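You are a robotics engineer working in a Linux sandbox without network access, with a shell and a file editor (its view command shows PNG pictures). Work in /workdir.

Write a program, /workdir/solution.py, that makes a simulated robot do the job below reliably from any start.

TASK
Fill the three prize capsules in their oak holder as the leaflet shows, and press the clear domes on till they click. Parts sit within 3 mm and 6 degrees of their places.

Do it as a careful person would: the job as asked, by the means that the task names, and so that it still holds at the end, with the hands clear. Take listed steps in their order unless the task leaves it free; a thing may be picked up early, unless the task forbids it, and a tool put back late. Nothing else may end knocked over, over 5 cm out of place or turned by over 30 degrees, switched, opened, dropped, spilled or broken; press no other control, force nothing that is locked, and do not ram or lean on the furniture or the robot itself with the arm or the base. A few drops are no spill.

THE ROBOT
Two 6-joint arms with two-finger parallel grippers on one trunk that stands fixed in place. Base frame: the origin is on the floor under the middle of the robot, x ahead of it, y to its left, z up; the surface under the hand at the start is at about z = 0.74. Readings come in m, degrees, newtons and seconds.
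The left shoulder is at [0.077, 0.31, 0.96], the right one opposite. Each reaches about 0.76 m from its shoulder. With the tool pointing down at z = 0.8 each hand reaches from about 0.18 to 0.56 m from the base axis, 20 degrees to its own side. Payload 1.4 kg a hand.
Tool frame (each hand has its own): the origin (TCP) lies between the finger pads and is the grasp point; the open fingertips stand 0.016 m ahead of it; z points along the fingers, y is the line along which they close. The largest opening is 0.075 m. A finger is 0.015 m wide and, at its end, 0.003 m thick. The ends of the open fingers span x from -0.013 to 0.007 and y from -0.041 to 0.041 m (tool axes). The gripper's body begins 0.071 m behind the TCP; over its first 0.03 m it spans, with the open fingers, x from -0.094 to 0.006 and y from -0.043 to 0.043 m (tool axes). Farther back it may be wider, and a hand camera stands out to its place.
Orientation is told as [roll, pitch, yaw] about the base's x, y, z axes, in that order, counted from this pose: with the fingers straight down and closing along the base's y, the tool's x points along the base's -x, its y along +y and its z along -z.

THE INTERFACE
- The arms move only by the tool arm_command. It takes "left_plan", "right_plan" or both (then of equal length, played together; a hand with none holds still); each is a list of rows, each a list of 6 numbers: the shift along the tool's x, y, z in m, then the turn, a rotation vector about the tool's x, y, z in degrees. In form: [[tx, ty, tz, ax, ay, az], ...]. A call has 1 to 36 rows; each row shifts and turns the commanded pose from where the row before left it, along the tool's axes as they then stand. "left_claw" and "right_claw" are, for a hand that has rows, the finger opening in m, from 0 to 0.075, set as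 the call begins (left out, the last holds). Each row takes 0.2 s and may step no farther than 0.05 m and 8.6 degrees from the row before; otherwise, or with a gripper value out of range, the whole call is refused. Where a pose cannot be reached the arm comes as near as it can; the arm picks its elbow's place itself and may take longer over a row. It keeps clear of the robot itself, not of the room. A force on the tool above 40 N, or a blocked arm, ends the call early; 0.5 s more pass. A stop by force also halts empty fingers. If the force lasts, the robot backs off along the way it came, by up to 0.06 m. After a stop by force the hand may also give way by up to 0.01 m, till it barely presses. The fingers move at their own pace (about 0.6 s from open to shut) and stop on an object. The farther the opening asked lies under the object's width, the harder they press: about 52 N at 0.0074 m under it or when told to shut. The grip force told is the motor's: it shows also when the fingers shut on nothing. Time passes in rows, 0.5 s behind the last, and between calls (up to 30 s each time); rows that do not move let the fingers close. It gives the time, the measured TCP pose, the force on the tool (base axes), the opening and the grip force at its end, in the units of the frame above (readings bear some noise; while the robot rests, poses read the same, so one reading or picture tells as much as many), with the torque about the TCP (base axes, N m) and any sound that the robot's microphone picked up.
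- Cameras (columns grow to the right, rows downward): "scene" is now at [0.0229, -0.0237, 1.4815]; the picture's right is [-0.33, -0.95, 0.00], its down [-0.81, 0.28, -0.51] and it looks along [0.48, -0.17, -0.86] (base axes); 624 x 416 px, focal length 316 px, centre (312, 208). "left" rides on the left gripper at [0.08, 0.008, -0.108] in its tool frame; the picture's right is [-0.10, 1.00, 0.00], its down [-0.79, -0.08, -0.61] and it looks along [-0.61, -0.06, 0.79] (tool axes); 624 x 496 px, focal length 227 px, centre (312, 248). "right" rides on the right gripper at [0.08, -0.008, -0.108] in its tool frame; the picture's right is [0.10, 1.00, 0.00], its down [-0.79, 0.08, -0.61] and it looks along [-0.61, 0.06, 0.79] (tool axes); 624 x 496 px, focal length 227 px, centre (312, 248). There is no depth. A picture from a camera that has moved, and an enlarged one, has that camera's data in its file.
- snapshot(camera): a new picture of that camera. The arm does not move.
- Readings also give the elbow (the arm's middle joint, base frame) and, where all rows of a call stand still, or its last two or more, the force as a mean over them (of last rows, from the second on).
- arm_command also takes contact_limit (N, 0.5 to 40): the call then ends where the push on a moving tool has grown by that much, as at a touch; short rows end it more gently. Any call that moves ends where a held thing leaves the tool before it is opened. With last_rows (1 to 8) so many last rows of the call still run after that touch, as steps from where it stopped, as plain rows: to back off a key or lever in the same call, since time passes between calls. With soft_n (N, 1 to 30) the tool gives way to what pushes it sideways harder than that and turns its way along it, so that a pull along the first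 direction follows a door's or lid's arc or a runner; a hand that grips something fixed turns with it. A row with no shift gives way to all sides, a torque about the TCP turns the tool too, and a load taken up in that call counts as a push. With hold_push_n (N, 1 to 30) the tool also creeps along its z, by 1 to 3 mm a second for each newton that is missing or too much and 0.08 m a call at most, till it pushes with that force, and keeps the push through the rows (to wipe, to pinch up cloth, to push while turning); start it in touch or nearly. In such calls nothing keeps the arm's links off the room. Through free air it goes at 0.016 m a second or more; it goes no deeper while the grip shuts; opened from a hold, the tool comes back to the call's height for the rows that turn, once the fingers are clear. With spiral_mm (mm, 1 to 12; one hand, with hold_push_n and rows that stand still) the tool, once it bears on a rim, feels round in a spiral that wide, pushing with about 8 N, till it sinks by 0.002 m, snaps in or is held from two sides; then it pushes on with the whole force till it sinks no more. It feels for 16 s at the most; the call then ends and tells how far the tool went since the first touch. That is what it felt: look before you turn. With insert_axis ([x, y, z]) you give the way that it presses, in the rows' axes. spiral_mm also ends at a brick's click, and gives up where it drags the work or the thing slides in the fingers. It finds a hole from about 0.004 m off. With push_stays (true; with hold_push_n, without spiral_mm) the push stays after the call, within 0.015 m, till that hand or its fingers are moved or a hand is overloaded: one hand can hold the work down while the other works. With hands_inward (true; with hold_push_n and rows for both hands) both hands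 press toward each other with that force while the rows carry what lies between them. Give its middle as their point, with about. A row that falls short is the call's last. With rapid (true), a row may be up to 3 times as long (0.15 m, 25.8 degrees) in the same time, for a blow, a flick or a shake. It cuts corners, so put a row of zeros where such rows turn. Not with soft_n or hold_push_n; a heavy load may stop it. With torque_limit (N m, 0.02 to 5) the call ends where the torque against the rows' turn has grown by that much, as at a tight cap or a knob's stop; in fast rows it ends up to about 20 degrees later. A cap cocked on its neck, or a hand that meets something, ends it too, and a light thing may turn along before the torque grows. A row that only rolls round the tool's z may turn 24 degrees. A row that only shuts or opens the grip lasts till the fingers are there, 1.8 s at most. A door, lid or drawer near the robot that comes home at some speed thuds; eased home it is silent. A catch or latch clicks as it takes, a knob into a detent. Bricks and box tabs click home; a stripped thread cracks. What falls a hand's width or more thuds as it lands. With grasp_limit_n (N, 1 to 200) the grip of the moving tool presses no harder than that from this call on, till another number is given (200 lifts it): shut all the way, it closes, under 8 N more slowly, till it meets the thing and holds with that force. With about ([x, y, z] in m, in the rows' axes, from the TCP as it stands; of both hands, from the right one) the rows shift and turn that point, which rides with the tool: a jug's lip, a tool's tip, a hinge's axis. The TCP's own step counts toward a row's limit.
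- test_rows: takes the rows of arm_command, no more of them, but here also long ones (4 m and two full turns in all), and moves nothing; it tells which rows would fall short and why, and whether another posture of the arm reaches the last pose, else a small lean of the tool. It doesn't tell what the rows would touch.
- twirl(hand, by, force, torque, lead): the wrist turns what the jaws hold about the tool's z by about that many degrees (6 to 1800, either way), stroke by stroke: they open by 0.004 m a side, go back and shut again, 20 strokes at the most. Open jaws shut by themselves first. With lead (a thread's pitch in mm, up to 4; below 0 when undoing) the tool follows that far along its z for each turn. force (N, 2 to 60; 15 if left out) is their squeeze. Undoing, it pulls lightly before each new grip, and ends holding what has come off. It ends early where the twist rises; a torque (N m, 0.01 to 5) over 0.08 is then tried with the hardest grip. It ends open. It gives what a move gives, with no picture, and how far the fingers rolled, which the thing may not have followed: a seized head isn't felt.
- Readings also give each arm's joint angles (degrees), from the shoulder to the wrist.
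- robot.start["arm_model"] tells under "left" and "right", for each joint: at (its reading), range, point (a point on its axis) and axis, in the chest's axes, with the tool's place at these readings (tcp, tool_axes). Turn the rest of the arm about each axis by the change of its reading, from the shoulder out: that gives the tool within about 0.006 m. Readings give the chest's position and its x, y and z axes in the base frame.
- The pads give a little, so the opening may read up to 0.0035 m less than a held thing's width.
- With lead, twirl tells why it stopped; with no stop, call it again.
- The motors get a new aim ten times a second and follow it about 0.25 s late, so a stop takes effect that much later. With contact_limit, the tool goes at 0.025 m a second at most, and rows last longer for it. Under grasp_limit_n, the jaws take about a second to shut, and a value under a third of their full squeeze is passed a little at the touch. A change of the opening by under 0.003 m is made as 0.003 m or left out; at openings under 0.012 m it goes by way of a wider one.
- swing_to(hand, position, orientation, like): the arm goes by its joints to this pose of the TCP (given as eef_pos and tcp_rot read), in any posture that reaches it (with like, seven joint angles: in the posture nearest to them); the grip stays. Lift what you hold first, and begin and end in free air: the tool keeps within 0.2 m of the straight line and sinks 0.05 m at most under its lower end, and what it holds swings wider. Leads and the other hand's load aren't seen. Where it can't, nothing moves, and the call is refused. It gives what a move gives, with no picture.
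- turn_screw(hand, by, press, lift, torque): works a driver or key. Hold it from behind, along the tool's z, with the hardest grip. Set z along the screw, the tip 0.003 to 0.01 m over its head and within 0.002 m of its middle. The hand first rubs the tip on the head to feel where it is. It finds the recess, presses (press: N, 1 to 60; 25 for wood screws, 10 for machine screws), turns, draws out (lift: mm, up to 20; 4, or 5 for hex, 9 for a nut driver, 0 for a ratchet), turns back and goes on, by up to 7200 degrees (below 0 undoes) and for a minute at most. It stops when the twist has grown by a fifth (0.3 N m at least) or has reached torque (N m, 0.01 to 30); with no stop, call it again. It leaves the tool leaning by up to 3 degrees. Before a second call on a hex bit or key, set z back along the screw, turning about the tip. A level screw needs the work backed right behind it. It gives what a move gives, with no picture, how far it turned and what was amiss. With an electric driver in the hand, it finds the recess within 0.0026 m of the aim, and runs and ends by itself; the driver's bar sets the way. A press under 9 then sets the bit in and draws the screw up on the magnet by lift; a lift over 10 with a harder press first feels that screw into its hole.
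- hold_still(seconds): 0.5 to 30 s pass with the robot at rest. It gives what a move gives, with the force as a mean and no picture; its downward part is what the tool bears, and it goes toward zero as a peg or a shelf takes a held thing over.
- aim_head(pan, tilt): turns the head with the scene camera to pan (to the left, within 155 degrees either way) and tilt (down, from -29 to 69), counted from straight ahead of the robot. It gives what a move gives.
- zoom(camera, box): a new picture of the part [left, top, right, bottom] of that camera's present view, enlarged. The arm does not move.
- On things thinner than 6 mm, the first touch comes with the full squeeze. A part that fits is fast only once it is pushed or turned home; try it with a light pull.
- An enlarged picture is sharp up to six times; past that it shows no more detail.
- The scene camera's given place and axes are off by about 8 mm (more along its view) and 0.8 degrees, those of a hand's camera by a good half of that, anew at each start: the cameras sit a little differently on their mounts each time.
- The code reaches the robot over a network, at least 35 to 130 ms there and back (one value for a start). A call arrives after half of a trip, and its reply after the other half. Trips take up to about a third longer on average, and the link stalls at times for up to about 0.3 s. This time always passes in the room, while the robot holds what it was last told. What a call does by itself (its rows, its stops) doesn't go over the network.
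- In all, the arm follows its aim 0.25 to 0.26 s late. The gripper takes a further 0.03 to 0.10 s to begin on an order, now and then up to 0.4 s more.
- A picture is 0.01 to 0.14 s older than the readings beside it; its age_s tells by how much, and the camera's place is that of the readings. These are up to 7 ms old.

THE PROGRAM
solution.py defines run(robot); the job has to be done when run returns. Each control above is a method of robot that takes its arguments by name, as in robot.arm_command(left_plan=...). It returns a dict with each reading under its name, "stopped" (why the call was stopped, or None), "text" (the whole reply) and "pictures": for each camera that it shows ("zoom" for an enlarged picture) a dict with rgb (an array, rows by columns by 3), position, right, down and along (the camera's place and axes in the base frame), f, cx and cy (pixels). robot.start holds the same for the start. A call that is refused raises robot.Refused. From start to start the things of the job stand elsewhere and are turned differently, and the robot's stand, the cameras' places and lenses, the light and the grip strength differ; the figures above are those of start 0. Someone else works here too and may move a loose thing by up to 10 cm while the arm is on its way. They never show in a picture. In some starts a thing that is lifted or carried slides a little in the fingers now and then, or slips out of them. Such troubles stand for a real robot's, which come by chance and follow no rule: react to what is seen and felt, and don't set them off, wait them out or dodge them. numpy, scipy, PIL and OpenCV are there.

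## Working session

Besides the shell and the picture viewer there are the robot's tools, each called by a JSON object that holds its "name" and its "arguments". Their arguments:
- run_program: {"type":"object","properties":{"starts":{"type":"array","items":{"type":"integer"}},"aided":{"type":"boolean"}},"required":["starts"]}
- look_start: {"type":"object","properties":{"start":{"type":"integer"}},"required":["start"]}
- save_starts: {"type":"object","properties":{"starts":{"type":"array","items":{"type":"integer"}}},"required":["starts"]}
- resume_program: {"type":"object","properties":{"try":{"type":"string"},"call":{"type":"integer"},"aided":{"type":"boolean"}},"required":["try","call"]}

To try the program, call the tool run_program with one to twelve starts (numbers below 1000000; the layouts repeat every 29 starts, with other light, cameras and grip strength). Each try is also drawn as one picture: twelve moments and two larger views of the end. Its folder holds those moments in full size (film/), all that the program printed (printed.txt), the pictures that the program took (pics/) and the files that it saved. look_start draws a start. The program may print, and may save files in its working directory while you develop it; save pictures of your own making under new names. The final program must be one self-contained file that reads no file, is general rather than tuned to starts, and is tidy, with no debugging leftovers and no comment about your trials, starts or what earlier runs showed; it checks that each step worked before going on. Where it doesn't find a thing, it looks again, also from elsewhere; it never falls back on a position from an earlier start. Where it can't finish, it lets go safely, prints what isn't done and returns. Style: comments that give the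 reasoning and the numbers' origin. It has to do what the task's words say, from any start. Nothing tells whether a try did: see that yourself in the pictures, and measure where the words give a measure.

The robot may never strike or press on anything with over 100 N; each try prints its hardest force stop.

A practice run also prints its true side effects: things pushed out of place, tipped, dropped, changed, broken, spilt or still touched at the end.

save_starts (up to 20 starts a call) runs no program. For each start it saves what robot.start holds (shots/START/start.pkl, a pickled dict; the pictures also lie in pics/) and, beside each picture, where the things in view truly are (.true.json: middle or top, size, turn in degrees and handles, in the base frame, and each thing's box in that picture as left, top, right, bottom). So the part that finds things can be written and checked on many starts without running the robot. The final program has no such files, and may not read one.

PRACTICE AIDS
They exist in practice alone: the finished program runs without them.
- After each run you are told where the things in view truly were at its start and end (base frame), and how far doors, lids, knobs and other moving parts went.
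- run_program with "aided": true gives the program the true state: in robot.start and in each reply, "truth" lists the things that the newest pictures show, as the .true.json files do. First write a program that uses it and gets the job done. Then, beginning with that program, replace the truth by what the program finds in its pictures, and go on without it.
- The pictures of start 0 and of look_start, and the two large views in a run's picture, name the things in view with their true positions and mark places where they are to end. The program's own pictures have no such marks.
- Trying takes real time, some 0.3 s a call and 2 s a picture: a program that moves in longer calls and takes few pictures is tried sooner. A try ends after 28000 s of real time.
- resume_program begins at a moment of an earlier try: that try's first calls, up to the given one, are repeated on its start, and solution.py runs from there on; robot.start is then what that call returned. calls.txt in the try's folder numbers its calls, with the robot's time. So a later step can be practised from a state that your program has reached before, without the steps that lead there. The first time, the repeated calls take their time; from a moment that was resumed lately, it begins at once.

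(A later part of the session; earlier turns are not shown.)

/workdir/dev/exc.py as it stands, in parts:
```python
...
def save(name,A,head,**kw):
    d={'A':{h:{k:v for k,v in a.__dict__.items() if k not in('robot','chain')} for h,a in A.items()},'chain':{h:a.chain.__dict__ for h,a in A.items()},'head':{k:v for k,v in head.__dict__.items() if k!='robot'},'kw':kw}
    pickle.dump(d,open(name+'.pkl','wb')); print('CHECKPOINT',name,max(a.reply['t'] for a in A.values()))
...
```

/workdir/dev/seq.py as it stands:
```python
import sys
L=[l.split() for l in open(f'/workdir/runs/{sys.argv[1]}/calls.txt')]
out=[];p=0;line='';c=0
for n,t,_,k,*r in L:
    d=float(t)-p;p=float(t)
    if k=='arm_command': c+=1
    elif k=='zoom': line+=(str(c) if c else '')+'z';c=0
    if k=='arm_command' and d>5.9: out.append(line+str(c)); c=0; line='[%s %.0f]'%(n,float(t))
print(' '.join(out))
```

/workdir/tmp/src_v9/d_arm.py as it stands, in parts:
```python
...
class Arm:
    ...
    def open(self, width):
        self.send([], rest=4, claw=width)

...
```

```bash
cd /workdir; cmp solution.py tmp/final_v9.py && echo same; ls runs/080_start167; cat runs/080_start167/printed.txt; python3 dev/seq.py 080_start167 | head -150
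```

```text
same
calls.txt
film
film.png
pics
printed.txt
solution.py
Trying again: no pink cup shows
Trying again: no pink cup shows
Trying again: no pink cup shows
Trying again: no pink cup shows
Trying again: no pink cup shows
Trying again: no pink cup shows
Trying again: no pink cup shows
Trying again: no pink cup shows
Trying again: no pink cup shows
Trying again: no pink cup shows
Trying again: no pink cup shows
Trying again: no pink cup shows
Trying again: no pink cup shows
Trying again: no pink cup shows
Not done: the star in the pink cup, and what comes after it.
2zzz1 [9 22]zz1z1z1z1z1 [26 55]1zz1 [30 68]1zz1z1z1z1z1 [48 98]zzzzzzzz1 [57 121]2z7zzz10 [83 173]1zzzz1 [89 185]1z9zzz11 [117 243]zzzz1 [122 253]1z10zzz1 [141 291]12 [153 316]1zzzzzz1 [161 332]1z11 [175 361]1zz2z6 [189 385]zzzzz1 [195 400]z1z1 [201 415]1 [202 423]1z1z1 [209 440]zzzzz1 [215 454]z1z1 [221 470]1 [222 478]1z1z1 [229 494]zzzzz1 [235 509]z1z1 [241 524]1 [242 532]1z1z1 [249 549]zzzzz1 [255 564]z1z1 [261 580]1 [262 587]1z1z1 [269 604]zzzzz1 [275 619]z1z1 [281 635]1 [282 643]1z1z1 [289 660]zzzzz1 [295 674]z1z1 [301 690]1 [302 698]1z1z1 [309 715]zzzzz1 [315 730]z1z1 [321 745]1 [322 753]1z1z1 [329 770]zzzzz1 [335 784]z1z1 [341 800]1 [342 807]1z1z1 [349 824]zzzzz1 [355 839]z1z1 [361 854]1 [362 862]1z1z1 [369 879]zzzzz1 [375 893]z1z1 [381 909]1 [382 916]1z1z1 [389 933]zzzzz1 [395 947]z1z1 [401 963]1 [402 970]1z1z1 [409 987]zzzzz1 [415 1001]z1z1 [421 1016]1 [422 1024]1z1z1 [429 1041]zzzzz1 [435 1055]z1z1 [441 1070]1 [442 1078]1z1z1 [449 1095]zzzzz1 [455 1109]z1z1 [461 1125]1 [462 1133]1z1z1
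```

View /workdir/runs/080_start167/film.png

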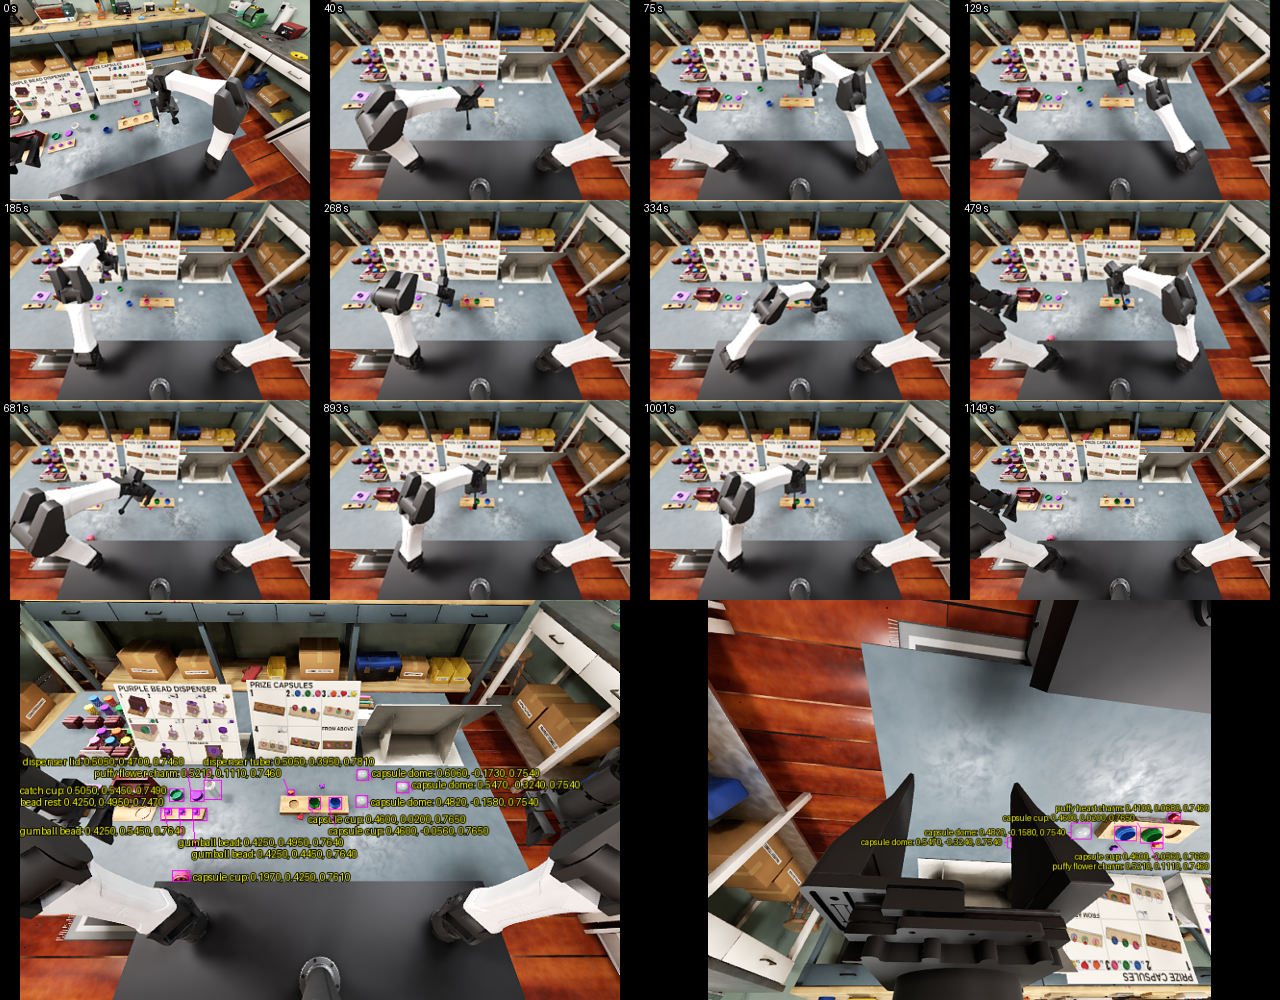

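```bash
cd /workdir; sed -n '150,205p' runs/080_start167/calls.txt | cut -c1-260; ls runs/080_start167/pics | grep png | sed -n '1,200p' | tr '\n' ' ' | cut -c1-3000
```

```text
150 304.7 s arm_command
151 306.7 s arm_command
152 308.7 s arm_command
153 316.5 s arm_command
154 317.9 s arm_command
155 317.9 s zoom
156 318.2 s zoom
157 318.6 s zoom
158 318.7 s zoom
159 318.8 s zoom
160 322.6 s zoom
161 331.5 s arm_command
162 333.7 s arm_command
163 334.8 s hold_still
164 334.9 s zoom
165 337.3 s arm_command
166 338.7 s arm_command
167 340.1 s arm_command
168 341.7 s arm_command
169 343.1 s arm_command
170 344.5 s arm_command
171 347.6 s arm_command
172 349.6 s arm_command
173 351.6 s arm_command
174 353.4 s arm_command
175 361.1 s arm_command
176 362.4 s arm_command
177 363.5 s hold_still
178 363.6 s zoom
179 364.0 s zoom
180 366.7 s arm_command
181 368.1 s arm_command
182 369.2 s hold_still
183 369.2 s zoom
184 371.8 s arm_command
185 373.1 s arm_command
186 374.5 s arm_command
187 376.5 s arm_command
188 378.3 s arm_command
189 384.9 s arm_command
190 385.0 s zoom
191 385.3 s zoom
192 385.4 s zoom
193 388.1 s zoom
194 388.2 s zoom
195 399.6 s arm_command
196 400.6 s hold_still
197 400.7 s zoom
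198 405.7 s arm_command
199 406.8 s hold_still
200 406.8 s zoom
201 415.1 s arm_command
202 422.9 s arm_command
203 423.9 s arm_command
204 425.0 s hold_still
205 425.0 s zoom
000_left.png 000_right.png 000_scene.png 006_scene.png 007_zoom.png 008_zoom.png 009_zoom.png 013_zoom.png 015_zoom.png 019_zoom.png 023_zoom.png 027_zoom.png 031_zoom.png 035_zoom.png 036_zoom.png 041_zoom.png 043_zoom.png 047_zoom.png 051_zoom.png 054_zoom.png 058_zoom.png 061_zoom.png 062_zoom.png 063_zoom.png 065_zoom.png 066_zoom.png 067_zoom.png 068_zoom.png 069_zoom.png 075_zoom.png 086_zoom.png 087_zoom.png 090_zoom.png 105_zoom.png 106_zoom.png 107_zoom.png 108_zoom.png 113_zoom.png 126_zoom.png 127_zoom.png 129_zoom.png 143_zoom.png 144_zoom.png 145_zoom.png 146_zoom.png 151_zoom.png 164_zoom.png 165_zoom.png 168_zoom.png 185_zoom.png 186_zoom.png 187_zoom.png 188_zoom.png 189_zoom.png 190_zoom.png 195_zoom.png 210_zoom.png 211_zoom.png 215_zoom.png 223_zoom.png 224_zoom.png 225_zoom.png 226_zoom.png 227_zoom.png 231_zoom.png 234_zoom.png 240_zoom.png 243_zoom.png 245_zoom.png 246_zoom.png 247_zoom.png 248_zoom.png 249_zoom.png 253_zoom.png 256_zoom.png 262_zoom.png 265_zoom.png 267_zoom.png 268_zoom.png 269_zoom.png 270_zoom.png 271_zoom.png 275_zoom.png 278_zoom.png 283_zoom.png 287_zoom.png 289_zoom.png 290_zoom.png 291_zoom.png 292_zoom.png 293_zoom.png 296_zoom.png 300_zoom.png 305_zoom.png 308_zoom.png 311_zoom.png 312_zoom.png 313_zoom.png 314_zoom.png 315_zoom.png 318_zoom.png 321_zoom.png 327_zoom.png 330_zoom.png 332_zoom.png 333_zoom.png 334_zoom.png 335_zoom.png 336_zoom.png 339_zoom.png 343_zoom.png 348_zoom.png 351_zoom.png 353_zoom.png 354_zoom.png 355_zoom.png 356_zoom.png 358_zoom.png 361_zoom.png 364_zoom.png 369_zoom.png 373_zoom.png 375_zoom.png 376_zoom.png 377_zoom.png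 378_zoom.png 379_zoom.png 382_zoom.png 385_zoom.png 391_zoom.png 394_zoom.png 396_zoom.png 397_zoom.png 398_zoom.png 399_zoom.png 400_zoom.png 403_zoom.png 407_zoom.png 412_zoom.png 415_zoom.png 417_zoom.png 418_zoom.png 419_zoom.png 420_zoom.png 421_zoom.png 425_zoom.png 428_zoom.png 433_zoom.png 436_zoom.png 438_zoom.png 439_zoom.png 440_zoom.png 441_zoom.png 442_zoom.png 446_zoom.png 449_zoom.png 454_zoom.png 457_zoom.png 459_zoom.png 460_zoom.png 461_zoom.png 462_zoom.png 463_zoom.png 467_zoom.png 470_zoom.png 475_zoom.png 478_zoom.png 480_zoom.png 481_zoom.png 482_zoom.png 483_zoom.png 484_zoom.png 488_zoom.png 491_zoom.png 496_zoom.png 499_zoom.png 501_zoom.png 502_zoom.png 503_zoom.png 504_zoom.png 505_zoom.png 509_zoom.png 512_zoom.png 517_zoom.png 520_zoom.png 
```

```bash
cd /workdir; cat src/g_job.py
```

```text
# ---------------------------------------------------------------- handling

def level(where):
    return upright(where[:3, 3], yaw_of(where))


def sight(view, shape, where, reach, height=1.5, tilt=0.5):
    """Fit a thing that is expected within reach of this pose; height and tilt are in doubt by so much."""
    turns = (-8, 0, 8) if shape in CHARMS.values() else (0,)
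    guesses = variants(where, (-1.5 * height, 0, 1.5 * height), turns)
    return hunt(view, shape, guesses, spread(reach / MM, height, tilt, max(turns) + 0.1), reach, 1 * MM)


def sight_on_side(view, shape, where):
    """Fit a charm that stands on its edge, or a cup that lies on the edges of its foot and its band."""
    tilt, spins = (90, range(0, 360 // shape.folds, 24)) if shape in CHARMS.values() else (72, [0])
    guesses = []
    for angles in product(spins, [tilt], range(0, 360, 20)):
        axes = Rotation.from_euler("zyz", angles, degrees=True).as_matrix()
        points = shape.points @ axes.T
        guesses.append(pose(where[:3, 3] - [*points.mean(0)[:2], points[:, 2].min()], axes))
    return hunt(view, shape, guesses, spread(14, 1.5, 6, 10), 16 * MM, 2 * MM)


def in_hand(arm, shape, hold, view):
    """The tool's pose in the axes of the part that it holds, which may have slid since the grasp.

    The fit is made in axes whose y is the fingers' line: flat pads fix the part along that line
    and leave it free to slide and to swivel round it.
    """
    facing = upright([0, 0, 0], heading_of(hold))
    frame = arm.tool @ inverse(hold) @ facing
    view = view.seen_from(frame)
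    charm = shape in CHARMS.values()
    guesses = variants(inverse(facing), (-6, -3, 0, 3, 6), (-8, 0, 8) if charm else (0,))
    sigma = np.repeat([MM, DEG], 3) * ([3, 1, 3, 1, 2, 4] if charm else [4, 0.4, 4, 1, 6, 0.1])
    found = None
    for swivel in (0, -10, 10):  # a swivel looks much like a shift, so it is believed only if it fits clearly better
        swivelled = [nudged(guess, [0, 0, 0, 0, swivel * DEG, 0]) for guess in guesses]
        other = hunt(view, shape.lifted if shape is DOME else shape, swivelled, sigma, 6 * MM, 1 * MM)
        if found is None or other.support > found.support + 0.06:
            found = other
        if found.support > 0.9:
            break
    if found.support < (0.3 if shape.clear else 0.45):  # before a light ground, a dome's edges are faint
        raise Trouble("the %s isn't in the hand as it should be" % shape.name)
    return inverse(frame @ found.where) @ arm.tool


def in_mouth(view, seat):
    """Pixels all over the mouth of the cup in this hole."""
    return view.project(apply(seat, np.vstack([ring(radius * MM, CUP_HEIGHT) for radius in (5, 9, 12, 15)])))[None]


def check_grip(arm, shape, hold):
    """The pads give, so the opening may read up to 3.5 mm less than the part's width."""
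    if not -4.5 * MM < arm.width - width_across(shape, np.array([heading_of(hold)]))[0] < 3 * MM:
        raise Trouble("the fingers are %.0f mm apart, which isn't the %s" % (arm.width / MM, shape.name))


def lowest_tip(tool):
    return apply(tool, finger(1, 0)[0])[:, 2].min()


def lower(arm, tool, ready, across, floor=TABLE):
    """Down to the pose, lined up to within across at the height ready above it; False if blocked.

    The fingertips stay above the floor, even if a part that sits high in them has to fall a little.
    """
    above = shifted(tool, UP * ready)
    tool = shifted(tool, UP * max(floor + 2 * MM - lowest_tip(tool), 0))
    arm.line(above, pace=8 * MM)
    if arm.settle(above, across, 2 * MM):
        arm.line(shifted(tool, UP * 6 * MM), pace=5 * MM)  # in one go the soft wrist would dip too far
        if arm.settle(tool, 1.5 * MM, 1.2 * MM) or np.linalg.norm(gap(arm.tool, tool)[:3]) < 4.5 * MM:
            return True  # a touch so late is the ground's
    arm.blocked.append(tool)
    return False


def release(arm, opening):
    arm.open(opening)
    arm.line(shifted(arm.tool, UP * HOVER), pace=10 * MM)


# ---------------------------------------------------------------- the job

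class Job:
    """Every step looks first and acts on what it sees, so it can be repeated till it is done."""

    TRIES = 15
    DIRECT = 5  # a plan that costs more is worth a stop on the way, to change grip or hands

    def __init__(self, robot):
        self.robot, self.head = robot, Head(robot)
        self.arms = [Arm(robot, side) for side in ("left", "right")]
        self.fitted, self.misses, self.faults = [], [], []
        self.room, self.attempt = None, 0

    # ---- looking

    def park(self, but=None):
        for arm in self.arms:
            if arm is not but:
                arm.park()

    def face_holder(self):
        self.park()
        if not any(self.head.aim(pan, tilt) for pan, tilt in ((0, 58), (0, 52), (12, 60), (-12, 60))):
            raise Trouble("the holder doesn't show")
        return True

    def doubted(self):
        """What the head has taken for a part twice over where the hand then saw none."""
        return [first for first, second in combinations(self.misses, 2)
                if first.shape is second.shape and apart(first.where, second.where) < 8 * MM]

    def survey(self, near=0.24, far=0.73):
        self.park()
        view = self.head.panorama(near, far)
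        self.room = Room(view, self.head.holder, things_in(view, self.head.holder, self.fitted, self.doubted()))

    def loose(self, shape=None):
        return [thing for thing in self.room.things[len(self.fitted):]
                if thing.shape in GRIPS and shape in (None, thing.shape)]

    def find(self, shape):
        """The loose parts of this kind; if the head shows none, it looks wider, and then the hands do."""
        self.survey()
        if not self.loose(shape):
            self.survey(0.12, 0.8)
        for arm in self.arms:
            for tool in arm.viewpoints(self.room.holder, 2):
                if not self.loose(shape):
                    self.park(but=arm)
                    arm.sweep(tool, claw=0.075)
                    view = arm.look(apply(arm.camera, [[-2, -2, 1], [2, 2, 1]]))
                    self.room.things = things_in(view, self.room.holder, self.room.things, self.doubted())
        if not self.loose(shape):
            raise Trouble("no %s shows" % shape.name)
        self.park()
        return [self.close_up(thing) for thing in self.loose(shape)]

    def close_up(self, thing):
        """A charm as the head's sharpest picture shows it, with its loop; other parts as they are."""
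        shape, where = thing
        if shape not in CHARMS.values():
            return thing
        view = self.head.look(around(shape, where, 20 * MM)).behind(self.room.without(where).pieces())
        guesses = variants(where, yaws=np.arange(0, 360 / shape.folds, 12))
        where = level(hunt(view, shape, guesses, spread(5, 0.3, 0.3, 15), 5 * MM, 1 * MM).where)
        ways = ways_round(shape, where)
        return Thing(shape, ways[loop_signs(view, shape, ways).argmax()])

    def see_holder(self, arm, load=()):
        """Where the holder is for this arm just now, backlash and all; it also betters the calibration."""
        holder = self.room.holder
        view = arm.look(around(HOLDER, holder, 5 * MM), self.room.pieces()[1:] + list(load), still=True)
        sigma = spread(3, 2, 0.5, 0.7)
        # Where an end face is lit like the top, a search is lured to its lower edge; a plain fit isn't.
        found = max(hunt(view, HOLDER, variants(holder, (-2, 0, 2)), sigma, 4 * MM, 1 * MM),
                    fit(view, HOLDER, holder, sigma, 2 * MM), key=lambda option: option.support)
        if found.support < 0.75:
            return holder
        seen = inverse(view.camera) @ found.where
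        arm.learn(view, found, holder)
        return arm.camera @ seen

    # ---- taking and putting

    def hover(self, arm, tool, opening, thing):
        """Bring the empty hand over this pose; gives where its camera shows the thing from there."""
        shape, where = thing
        self.park(but=arm)
        travel(arm, self.room, shifted(tool, UP * HOVER), opening)
        if self.in_hole(where) or where[2, 3] > TABLE + HOLDER_HEIGHT + 5 * MM:  # or on a cup
            arm.rest()
            return level(self.see_holder(arm) @ inverse(self.room.holder) @ where)
        on_holder = where[2, 3] > TABLE + 5 * MM  # then the holder, the room's first piece, hides nothing
        view = arm.look(around(shape, where, 16 * MM), self.room.without(where).pieces()[int(on_holder):])
        if visible_edges(view, shape, where)[-1] < 0.25:
            return where  # what hides it is the holder, and near that the head is right within a millimetre
        found = sight(view, showing(shape, where), where, 14 * MM)
        if found.support < 0.75 and self.set_right(view, thing, max(found.support + 0.1, 0.55)):
            raise Trouble("the %s had to be set upright" % shape.name)
        if found.support < 0.5:
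            self.misses.append(thing)
            raise Trouble("the %s isn't where the head saw it" % shape.name)
        return level(found.where)

    def in_hole(self, where):
        return any(apart(where, seat) < 3 * MM for seat in seats(self.room.holder))

    def reach_for(self, thing, plan):
        return self.hover(plan.arm, thing.where @ plan.hold, plan.opening, thing)

    def grip(self, shape, where, plan, force):
        arm, tool = plan.arm, where @ plan.hold
        if not lower(arm, tool, shape.height - GRIPS[shape].tip + 3 * MM, 1.5 * MM):
            raise Trouble("something is in the fingers' way at the %s" % shape.name)
        if self.in_hole(where):  # shut off its middle, the fingers would roll the cup along the hole's wall
            arm.settle(tool, 0.5 * MM, 2 * MM)
        arm.close(force)
        check_grip(arm, shape, plan.hold)

    def carry(self, thing, plan, put):
        """Take the thing and have it put; if that fails with the thing in hand, it goes back on the table."""
        shape, arm = thing.shape, plan.arm
        self.grip(shape, self.reach_for(thing, plan), plan, GRIPS[shape].force)
        self.room = self.room.without(thing.where, below=False)
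        try:
            arm.line(shifted(arm.tool, UP * HOVER), pace=10 * MM)
            put(shape, plan)
        except Exception:
            arm.note(self.robot.hold_still(seconds=1))
            if arm.holding:
                self.put_back(shape, plan)
            raise

    def bring(self, shape, plan, rise=HOVER):
        """Carry the held part to just above its goal; gives the hold as it is now."""
        arm = plan.arm
        load = apply(inverse(plan.hold), shape.points[::7])
        travel(arm, self.room, shifted(plan.goal @ plan.hold, UP * rise), arm.width, load)
        check_grip(arm, shape, plan.hold)
        return self.held(arm, shape, plan.hold)

    def held(self, arm, shape, hold):
        return in_hand(arm, shape, hold, arm.look(around(shape, arm.tool @ inverse(hold), 10 * MM)))

    def set_down(self, shape, plan, careful=True):
        arm = plan.arm
        try:
            hold = self.bring(shape, plan)
        except Trouble:
            if careful:
                raise
            hold = plan.hold
        lower(arm, plan.goal @ hold, 8 * MM, 3 * MM)
        release(arm, plan.opening)

    def put_back(self, shape, plan):
        spot = free_spot([plan.arm], self.room)
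        facing = plan.arm.chain.azimuth(spot) - heading_of(plan.hold)
        self.set_down(shape, plan._replace(goal=upright(spot[:3, 3], facing)), careful=False)

    def set_right(self, view, thing, support):
        """A part may have fallen on its side or its head, which only a hand's view tells; gives whether it had."""
        shape, where = thing
        if shape in (*CUPS.values(), *CHARMS.values()):
            found = sight_on_side(view, shape, where)
            if found.support > max(support, 0.7):
                self.tip_over(Thing(shape, found.where), self.room.without(where))
                return True
        if shape in UPTURNED:
            found = sight(view, UPTURNED[shape], where, 14 * MM)
            if found.support > support:
                fallen = Thing(UPTURNED[shape], level(found.where))
                self.carry(fallen, best_plan(self.arms, self.room, fallen, fallen.where), self.hand_over)
                return True
        return False

    def tip_over(self, thing, room):
        """Pushed, a part on its side only slides; it tips when its foot's upper edge is pressed and drawn."""
        shape, where = thing
        way = where[:3, 2] * [-1, -1, 0] / np.linalg.norm(where[:2, 2])  # from its top toward its foot
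        points = apply(where, shape.points)
        edge = points[(points @ (UP + 0.8 * way)).argmax()]
        arm, tool = easiest_pose(self.arms, room, edge + (3 * UP - 2 * way) * MM, TIP, (24, 28, 32), 0)
        self.park(but=arm)
        travel(arm, self.room, shifted(tool, UP * HOVER), 0)
        lower(arm, tool, 14 * MM, 1 * MM)
        arm.rub(way * 1.2 * shape.radius)

    def hand_over(self, upturned, plan):
        """One wrist can't turn a part over at the table, so the other hand takes it by its other end."""
        giver, taker, shape = plan.arm, self.arms[plan.arm is self.arms[0]], upturned.upright
        where, hold = meeting_poses(giver, FLIP @ plan.hold, taker, shape)
        giver.sweep(where @ FLIP @ plan.hold, pace=25 * MM)
        taker.sweep(where @ shifted(hold, UP * 2 * HOVER), claw=plan.opening)
        taker.line(where @ shifted(hold, UP * HOVER))
        view = taker.look(around(shape, where, 25 * MM)).seen_from(where)
        found = sight(view, shape, np.eye(4), 20 * MM, height=6, tilt=2)  # the arms aren't calibrated up here
        steps = [where @ level(found.where) @ shifted(hold, UP * rise * MM) for rise in (30, 20, 10, 0)]
        if found.support > 0.4 and all(taker.settle(tool, 2 * MM, 2 * MM) for tool in steps):
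            taker.close(GRIPS[shape].force)
        empty, end = (giver, -1) if taker.holding else (taker, 1)
        empty.open(plan.opening)
        empty.line(shifted(empty.tool, where[:3, 2] * end * 2 * HOVER))
        empty.park()
        if not taker.holding:
            raise Trouble("the %s hand doesn't get hold of the %s" % (taker.side, shape.name))
        self.put_back(shape, plan._replace(arm=taker, hold=hold))

    def relay(self, thing, goal):
        """The plan that takes the thing to a free spot, and the dearer of the two legs' costs."""
        others = self.room.without(thing.where)
        spot = free_spot(self.arms, others)
        first = best_plan(self.arms, self.room, thing, spot)
        second = best_plan(self.arms, others, Thing(thing.shape, first.goal), goal)
        return first, max(first.cost, second.cost)

    def is_wedged(self, thing, plan):
        """Whether it is a charm so near something that no finger fits well between."""
        near = self.room.without(thing.where).clearance(apply(thing.where, UP * 6 * MM))
< truncated lines 306-359 >
...ings + [Thing(shape, shifted(seat, UP * rise))
                                                         for seat in seats(self.room.holder) for shape, rise in done])
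            now, then = (best_plan(self.arms, room, thing, spot) for room in (self.room, later))
            if then.cost > max(self.DIRECT, now.cost + 2) or self.is_wedged(thing, now):
                self.move_aside(thing, now)
                return False
        return True

    # ---- step 1: the cups

    def fit_cup(self, cup, seat):
        self.forget(cup)
        if not self.in_place(cup.seated, seat):
            if not (self.deliver(self.find(cup), seat, self.put_cup) and self.in_place(cup.seated, seat)):
                return False
        self.fitted.append(Thing(cup, seat))
        return True

    def forget(self, shape):
        self.fitted = [thing for thing in self.fitted if thing.shape is not shape]

    def in_place(self, shape, where):
        """Whether the head shows the thing right there; a cup on its hole's rim would look 5 mm off."""
        self.park()
        view = self.head.look(around(shape, where, 20 * MM))
        found = sight(view, shape, where, 6 * MM, height=0.2)
        coloured = search(view, shape, found.where, 0, 1 * MM)[0] > 0.35
        return found.support > 0.6 and apart(found.where, where) < 2 * MM and coloured

    def put_cup(self, cup, plan):
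        arm, holder = plan.arm, self.room.holder
        hold = self.bring(cup, plan, HOLE_DEPTH + 30 * MM)
        self.see_holder(arm, placed(cup, arm.tool @ inverse(hold)))
        # The hole has 1 mm of play. A camera errs most along its line of sight, so a cup that
        # stops on the rim is aimed off that way first, and then across.
        for aside in np.array([[0, 0, 0], [-1, 0, 0], [1, 0, 0], [0, -1, 0], [0, 1, 0]]) * 1.2 * MM:
            view = self.look_at_both(arm, cup, hold, plan.goal)
            hold = in_hand(arm, cup, plan.hold, view)
            found = sight(view.behind(view.blockers + self.room.pieces()[1:] + placed(cup, arm.tool @ inverse(hold))),
                          HOLDER, holder, 4 * MM)
            if found.support < 0.5:
                raise Trouble("the %s's hole doesn't show" % cup.name)
            tool = shifted(plan.goal, gap(plan.goal, found.where @ inverse(holder) @ plan.goal)[:3]) @ hold
            tool = shifted(tool, turn(UP * heading_of(tool)) @ aside)
            if lower(arm, tool, HOLE_DEPTH + 3 * MM, 0.6 * MM, TABLE + HOLDER_HEIGHT):
                return release(arm, plan.opening - 4 * MM)
            arm.line(shifted(tool, UP * (HOLE_DEPTH + 30 * MM)))
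        raise Trouble("the %s doesn't go into its hole" % cup.name)

    def look_at_both(self, arm, shape, hold, goal):
        """One picture of the held part and its goal, so that the arm's errors drop out between them."""
        both = arm.tool @ inverse(hold), shifted(goal, -UP * 6 * MM)
        return arm.look(np.vstack([around(shape, where, 4 * MM) for where in both]))

    # ---- step 2: the charms

    def fit_charm(self, charm, cup, seat):
        """Fingers that fit round a charm don't fit into the cup, so it is let go in the mouth.

        It may bounce. Its place is then put right with a fingertip, its turn by turning the cup.
        """
        self.forget(charm)
        if not self.fit_cup(cup, seat):
            return False
        if not self.filled(charm, seat):
            self.deliver(self.find(charm), shifted(seat, UP * CUP_HEIGHT), self.put_charm)
            return False
        self.survey()
        aim, slid = np.zeros(3), False
        for attempt in range(14):
            # Most of the task's 3 mm and 6 degrees is kept back: the cup has 1 mm of play in its
            # hole, and the dome's click may jolt the charm by as much, and by 3 degrees.
            near, straight = (0.8 + 0.07 * attempt) * MM, (2 + 0.1 * attempt) * DEG
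            way, where = self.way_home(self.top_view(seat), charm, seat, range(360 // charm.folds))
            angle = wrap(yaw_of(seat) - yaw_of(where))
            if np.linalg.norm(way) < near and abs(angle) < straight:
                # A charm that leans on the wall may look well placed from one side, but not from two.
                way, where = self.way_home(self.mouth_view(seat), charm, seat, [-angle / DEG])
                if np.linalg.norm(way) < near + 0.7 * MM:
                    self.fitted.append(Thing(charm, where))
                    return True
            if np.linalg.norm(way) < near:
                self.turn_cup(seat, angle)
            else:  # part of a slide's miss comes again, so the next aims off by a third of it
                aim = (aim + way / 3) * slid
                slid = self.slide(Thing(charm, where), way + aim, Thing(cup, seat))
        return False

    def way_home(self, view, charm, seat, yaws):
        """The level shift from the charm to the middle of its cup, and its pose."""
        cup = Thing(self.cup_at(seat), self.see_cup(view, seat))
        where = charm_in(view, charm, cup, yaws)
        return gap(where, cup.where)[:3] * [1, 1, 0], where

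    def mouth_view(self, seat):
        self.park()
        return self.head.look(around(CUPS["pink"], seat, 10 * MM))

    def top_view(self, seat):
        """A hand's view into the cup from nearly straight above, squared up by the holder."""
        sight_line = self.arms[0].mount[:3, 3] * [1, 0, 1] + UP * 0.16
        arm, tool = easiest_pose(self.arms, self.room, seat[:3, 3] + UP * 10 * MM, sight_line, (4, 8, 12, 16), 0.03)
        self.park(but=arm)
        travel(arm, self.room, tool, 0.03)
        arm.rest()
        holder = self.see_holder(arm)
        view = arm.look(around(CUPS["pink"], seat, 8 * MM), still=True)
        view.camera = self.room.holder @ inverse(holder) @ view.camera
        return view

    def filled(self, charm, seat):
        """Seen from the head, a charm fills up to a third of the mouth, but the near wall may hide most of it."""
        view = self.mouth_view(seat)
        return sample(view.likeness(charm), in_mouth(view, seat)).mean() > 0.015

    def cup_at(self, seat):
        return next(shape for shape, where in self.fitted if shape in CUPS.values() and apart(where, seat) < 5 * MM)

    def see_cup(self, view, goal, load=()):
        """The pose of the cup under the goal, as this view of the hand's has it."""
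        seat = upright([*goal[:2, 3], TABLE + SEAT], yaw_of(self.room.holder))
        cup = self.cup_at(seat).seated
        found = sight(view.behind(view.blockers + list(load)), cup, seat, 4 * MM, height=0.7)
        if found.support < 0.5:
            raise Trouble("the %s doesn't show in its hole" % cup.name)
        return found.where

    def put_charm(self, charm, plan):
        arm = plan.arm
        hold = self.bring(charm, plan, rise=20 * MM)
        self.see_holder(arm, placed(charm, arm.tool @ inverse(hold)))
        hold, goal = self.line_up(charm, plan, hold, 6 * MM)
        # The fingertips stay just above the rim: opened in the mouth, they would wedge and lift the cup.
        tool = goal @ hold
        tool = shifted(tool, UP * (goal[2, 3] + 1.5 * MM - lowest_tip(tool)))
        arm.line(tool, pace=4 * MM)
        if not arm.settle(tool, 0.5 * MM, 1.2 * MM):
            raise Trouble("the %s doesn't get over its cup" % charm.name)
        release(arm, arm.width + 4 * MM)

    def line_up(self, shape, plan, hold, rise):
        """Hold the part this far above its goal on a cup; gives hold and goal as they show from there."""
        arm = plan.arm
        near = shifted(plan.goal @ hold, UP * rise)
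        arm.line(near, pace=8 * MM)
        arm.settle(near, 1.5 * MM, 2 * MM)
        view = self.look_at_both(arm, shape, hold, plan.goal)
        hold = in_hand(arm, shape, plan.hold, view)
        cup = self.see_cup(view, plan.goal, [] if shape.clear else placed(shape, arm.tool @ inverse(hold)))
        return hold, upright(cup[:3, 3] + UP * (plan.goal[2, 3] - TABLE - SEAT), yaw_of(plan.goal))

    def turn_cup(self, seat, angle):
        cup = self.cup_at(seat)
        plan, angle = turning_plan(self.arms, self.room, Thing(cup, seat), angle)
        arm = plan.arm
        where = self.reach_for(Thing(cup, seat), plan)
        self.grip(cup, where, plan, 12)
        hold = inverse(where) @ arm.tool
        for share in np.linspace(0, 1, int(abs(angle) / (12 * DEG)) + 2)[1:]:
            arm.line(where @ upright([0, 0, 0], angle * share) @ hold)
        arm.ground(where[:3, 3])
        release(arm, plan.opening)

    # ---- step 3: the domes

    def fit_dome(self, charm, cup, seat):
        """Coming down, a dome may catch on the rim or jolt the charm, so both are checked before it is pressed."""
        goal = shifted(seat, UP * CUP_SHOULDER)
        if not self.covered(seat):
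            self.forget_click()
            if self.still_home(charm, seat) or self.fit_charm(charm, cup, seat):
                self.deliver(self.find(DOME), goal, self.put_dome)
            return False
        self.survey()
        self.room.things.append(Thing(DOME, goal))
        view = self.mouth_view(seat)
        seated = apart(sight(view, DOME, goal, 20 * MM, height=0.2).where, goal) < 2.7 * MM
        off, angle = self.charm_off(view, charm, seat, veiled=True)
        if not seated or off > 2 * MM or abs(angle) > 3 * DEG:
            # In a shadow, such as the hand's own, nothing shows through a dome and the match lands
            # anywhere in the mouth; so of two views, the one that has the charm nearer is believed.
            view = self.top_view(seat)
            off, angle = min((off, angle), self.charm_off(view, charm, seat, veiled=True))
        if not any(arm.clicked for arm in self.arms):
            # The charm is hard to see now, so it mustn't hold up the dome till no tries are left.
            if seated and (off < (2.3 + 0.1 * self.attempt) * MM or self.attempt > self.TRIES / 2):
                self.press_dome(Thing(DOME, goal))
            else:
                dome = self.room.things[-1] = Thing(DOME, goal if seated else dome_in(view, goal))
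                self.carry(dome, best_plan(self.arms, self.room, dome, free_spot(self.arms, self.room)), self.set_down)
        elif abs(angle) > (3 + 0.2 * self.attempt) * DEG and off < 4 * MM:  # the shut capsule can still be turned
            self.turn_cup(seat, angle)
        else:
            if off > 3 * MM:
                self.faults.append("the %s shows %.1f mm off its place" % (charm.name, off / MM))
            self.forget_click()
            self.fitted.append(Thing(DOME, goal))
            return True
        return False

    def forget_click(self):
        for arm in self.arms:
            arm.clicked = False

    def covered(self, seat):
        """A dome is milky: it takes the chroma in the mouth from about 0.6 down to 0.1."""
        view = self.mouth_view(seat)
        return np.median(sample(view.chroma, in_mouth(view, seat))) < 0.33

    def charm_off(self, view, charm, seat, veiled=False):
        """How far a fitted charm has strayed, and the turn back; its loop needn't show for that."""
        where = charm_in(view, charm, Thing(self.cup_at(seat), seat), range(-30, 31), veiled)
        return apart(where, seat), wrap((yaw_of(seat) - yaw_of(where)) * charm.folds) / charm.folds

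    def still_home(self, charm, seat):
        if not self.filled(charm, seat):
            return False
        off, angle = self.charm_off(self.mouth_view(seat), charm, seat)
        return off < 2.2 * MM and abs(angle) < 4.5 * DEG

    def put_dome(self, dome, plan):
        hold = self.bring(dome, plan)
        self.see_holder(plan.arm, placed(dome, plan.arm.tool @ inverse(hold)))
        self.drop_dome(plan, hold, 14 * MM)

    def drop_dome(self, plan, hold, rise):
        """Held, a dome jams on the spigot's edge; let go just above it, it slides on by itself."""
        arm = plan.arm
        hold, goal = self.line_up(DOME, plan, hold, rise)
        tool = shifted(goal @ hold, UP * 8.5 * MM)
        arm.line(tool, pace=4 * MM)
        if not arm.settle(tool, 0.4 * MM, 1.2 * MM):
            raise Trouble("the dome doesn't get over its cup")
        release(arm, plan.opening - 4 * MM)

    def press_dome(self, dome):
        """Push fits go home under 6 to 30 N; the grip has to be firm enough to pass that on."""
        plan = best_plan(self.arms, self.room, dome, dome.where)._replace(goal=dome.where)
        where = self.reach_for(dome, plan)
        self.grip(DOME, shifted(where, UP * 2 * MM), plan, 40)
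        plan.arm.press(where[:3, 3], (6, 12, 16, 19, 22, 25, 28, 32))
        if plan.arm.clicked:
            release(plan.arm, plan.opening)
        else:  # it sits askew: up and on again, but by less than the hole's depth, as the cup may come along
            self.drop_dome(plan, plan.hold, 8 * MM)

    # ---- all steps

    def steps(self):
        """The steps in the leaflet's order, as (what it brings about, method, arguments)."""
        yield "the holder found", self.face_holder, ()
        for arm in self.arms:
            yield "the %s arm calibrated" % arm.side, self.calibrate, (arm,)
        yield "all parts within reach", self.clear_shielded, ()
        places = list(zip(LEAFLET, seats(self.head.holder)))
        for (colour, _), seat in places:
            yield "the %s cup in its hole" % colour, self.fit_cup, (CUPS[colour], seat)
        for (colour, charm), seat in places:
            yield "the %s in the %s cup" % (charm, colour), self.fit_charm, (CHARMS[charm], CUPS[colour], seat)
        for (colour, charm), seat in places:
            yield "a dome clicked on the %s cup" % colour, self.fit_dome, (CHARMS[charm], CUPS[colour], seat)

    def achieve(self, step, arguments=()):
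        """Repeat the step till it tells that its aim is met; gives whether it did."""
        for arm in self.arms:
            arm.blocked = []
        for attempt in range(self.TRIES):
            self.attempt = attempt
            try:
                self.let_go()
                if step(*arguments):
                    return True
            except Exception as trouble:  # a refused call, or a fit that breaks down, is met the same way
                print("Trying again:", trouble)
        return False

    def let_go(self):
        """Whatever the fingers are still shut on stands on something, as carry() puts a part back first."""
        for arm in self.arms:
            if arm.holding:
                arm.open(arm.width + 10 * MM)

    def withdraw(self):
        self.park()
        return True


def run(robot):
    job = Job(robot)
    for aim, step, arguments in job.steps():
        if not job.achieve(step, arguments):
            job.faults.append(aim + ", and what comes after it")
            break
    if not job.achieve(job.withdraw):
        job.faults.append("the hands clear")
    print("Not done: %s." % "; ".join(job.faults) if job.faults else "Done: three capsules filled and clicked shut.")
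```

```bash
cd /workdir; cat > tmp/mont.py <<'E'
import sys
from PIL import Image, ImageDraw
d=sys.argv[1]; ns=sys.argv[2:]
W,H=420,330
cols=4
im=Image.new('RGB',(W*cols,H*((len(ns)+cols-1)//cols)))
for i,n in enumerate(ns):
    p=Image.open(f'runs/{d}/pics/{n}_zoom.png').convert('RGB'); p.thumbnail((W,H))
    im.paste(p,((i%cols)*W,(i//cols)*H)); ImageDraw.Draw(im).text(((i%cols)*W+3,(i//cols)*H+3),n,fill=(255,255,0))
im.save('tmp/m.png')
E
python3 tmp/mont.py 080_start167 185 186 187 188 189 190 195 210 211 215 223 224; sed -n 300,362p src/g_job.py
```

```text
        second = best_plan(self.arms, others, Thing(thing.shape, first.goal), goal)
        return first, max(first.cost, second.cost)

    def is_wedged(self, thing, plan):
        """Whether it is a charm so near something that no finger fits well between."""
        near = self.room.without(thing.where).clearance(apply(thing.where, UP * 6 * MM))
        return thing.shape in CHARMS.values() and plan.cost > 2 * self.DIRECT and near < 30 * MM

    def move_aside(self, thing, plan):
        """Carry the thing to the plan's free spot; a wedged charm is drawn 25 mm clear instead."""
        if self.is_wedged(thing, plan):
            ways = ring(25 * MM, 0, count=24)
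            paths = apply(thing.where, UP * 6 * MM) + ways * np.linspace(0.2, 1, 5)[:, None, None]
            self.slide(thing, ways[self.room.without(thing.where).clearance(paths).sum(0).argmax()], thing)
        else:
            self.carry(thing, plan, self.set_down)

    def slide(self, charm, way, mark):
        """Slide the charm with the shut fingers' tip; gives False if the tip didn't get down to it.

        Leaning by about 32 degrees, the fingers' wedge has 6 mm of room all round in a cup's mouth.
        mark is a thing that shows on the way down.
        """
        top = apply(charm.where, UP * (charm.shape.height + 2 * MM))
        arm, tool = easiest_pose(self.arms, self.room.without(mark.where), top, TIP, (28, 32, 36), 0)
        seen = self.hover(arm, tool, 0, mark)
        reached = lower(arm, shifted(tool, gap(mark.where, seen)[:3]), 14 * MM, 1 * MM)
        if reached:
            arm.rub(way)
        elif self.in_hole(mark.where):  # it has come down on its edge, and so stands higher
            arm.stir(way)
        return reached

    def deliver(self, things, goal, put):
        """Take one of these things to the goal, or else half way; gives whether it got there."""
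        plans = [best_plan(self.arms, self.room, thing, goal) for thing in things]
        thing, plan = min(zip(things, plans), key=lambda pair: pair[1].cost)
        if plan.cost > self.DIRECT:
            first, cost = self.relay(thing, goal)
            if cost < plan.cost - 1 or self.is_wedged(thing, first):
                self.move_aside(thing, first)
                return False
        if plan.cost > 40:
            raise Trouble("no hand gets at the %s" % thing.shape.name)
        self.carry(thing, plan, put)
        return True

    # ---- step 0: calibration, and parts that the filled holder would shield

    def calibrate(self, arm):
        self.survey()
        arm.calibrate(self.room)
        return True

    def clear_shielded(self):
        self.survey()
        spot = free_spot(self.arms, self.room)
        for thing in map(self.close_up, self.loose()):
            done = [(CUPS["pink"], 0), (DOME, CUP_SHOULDER)][:1 + (thing.shape is DOME)]
            later = self.room.having(self.room.things + [Thing(shape, shifted(seat, UP * rise))
                                                         for seat in seats(self.room.holder) for shape, rise in done])
            now, then = (best_plan(self.arms, room, thing, spot) for room in (self.room, later))
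            if then.cost > max(self.DIRECT, now.cost + 2) or self.is_wedged(thing, now):
```

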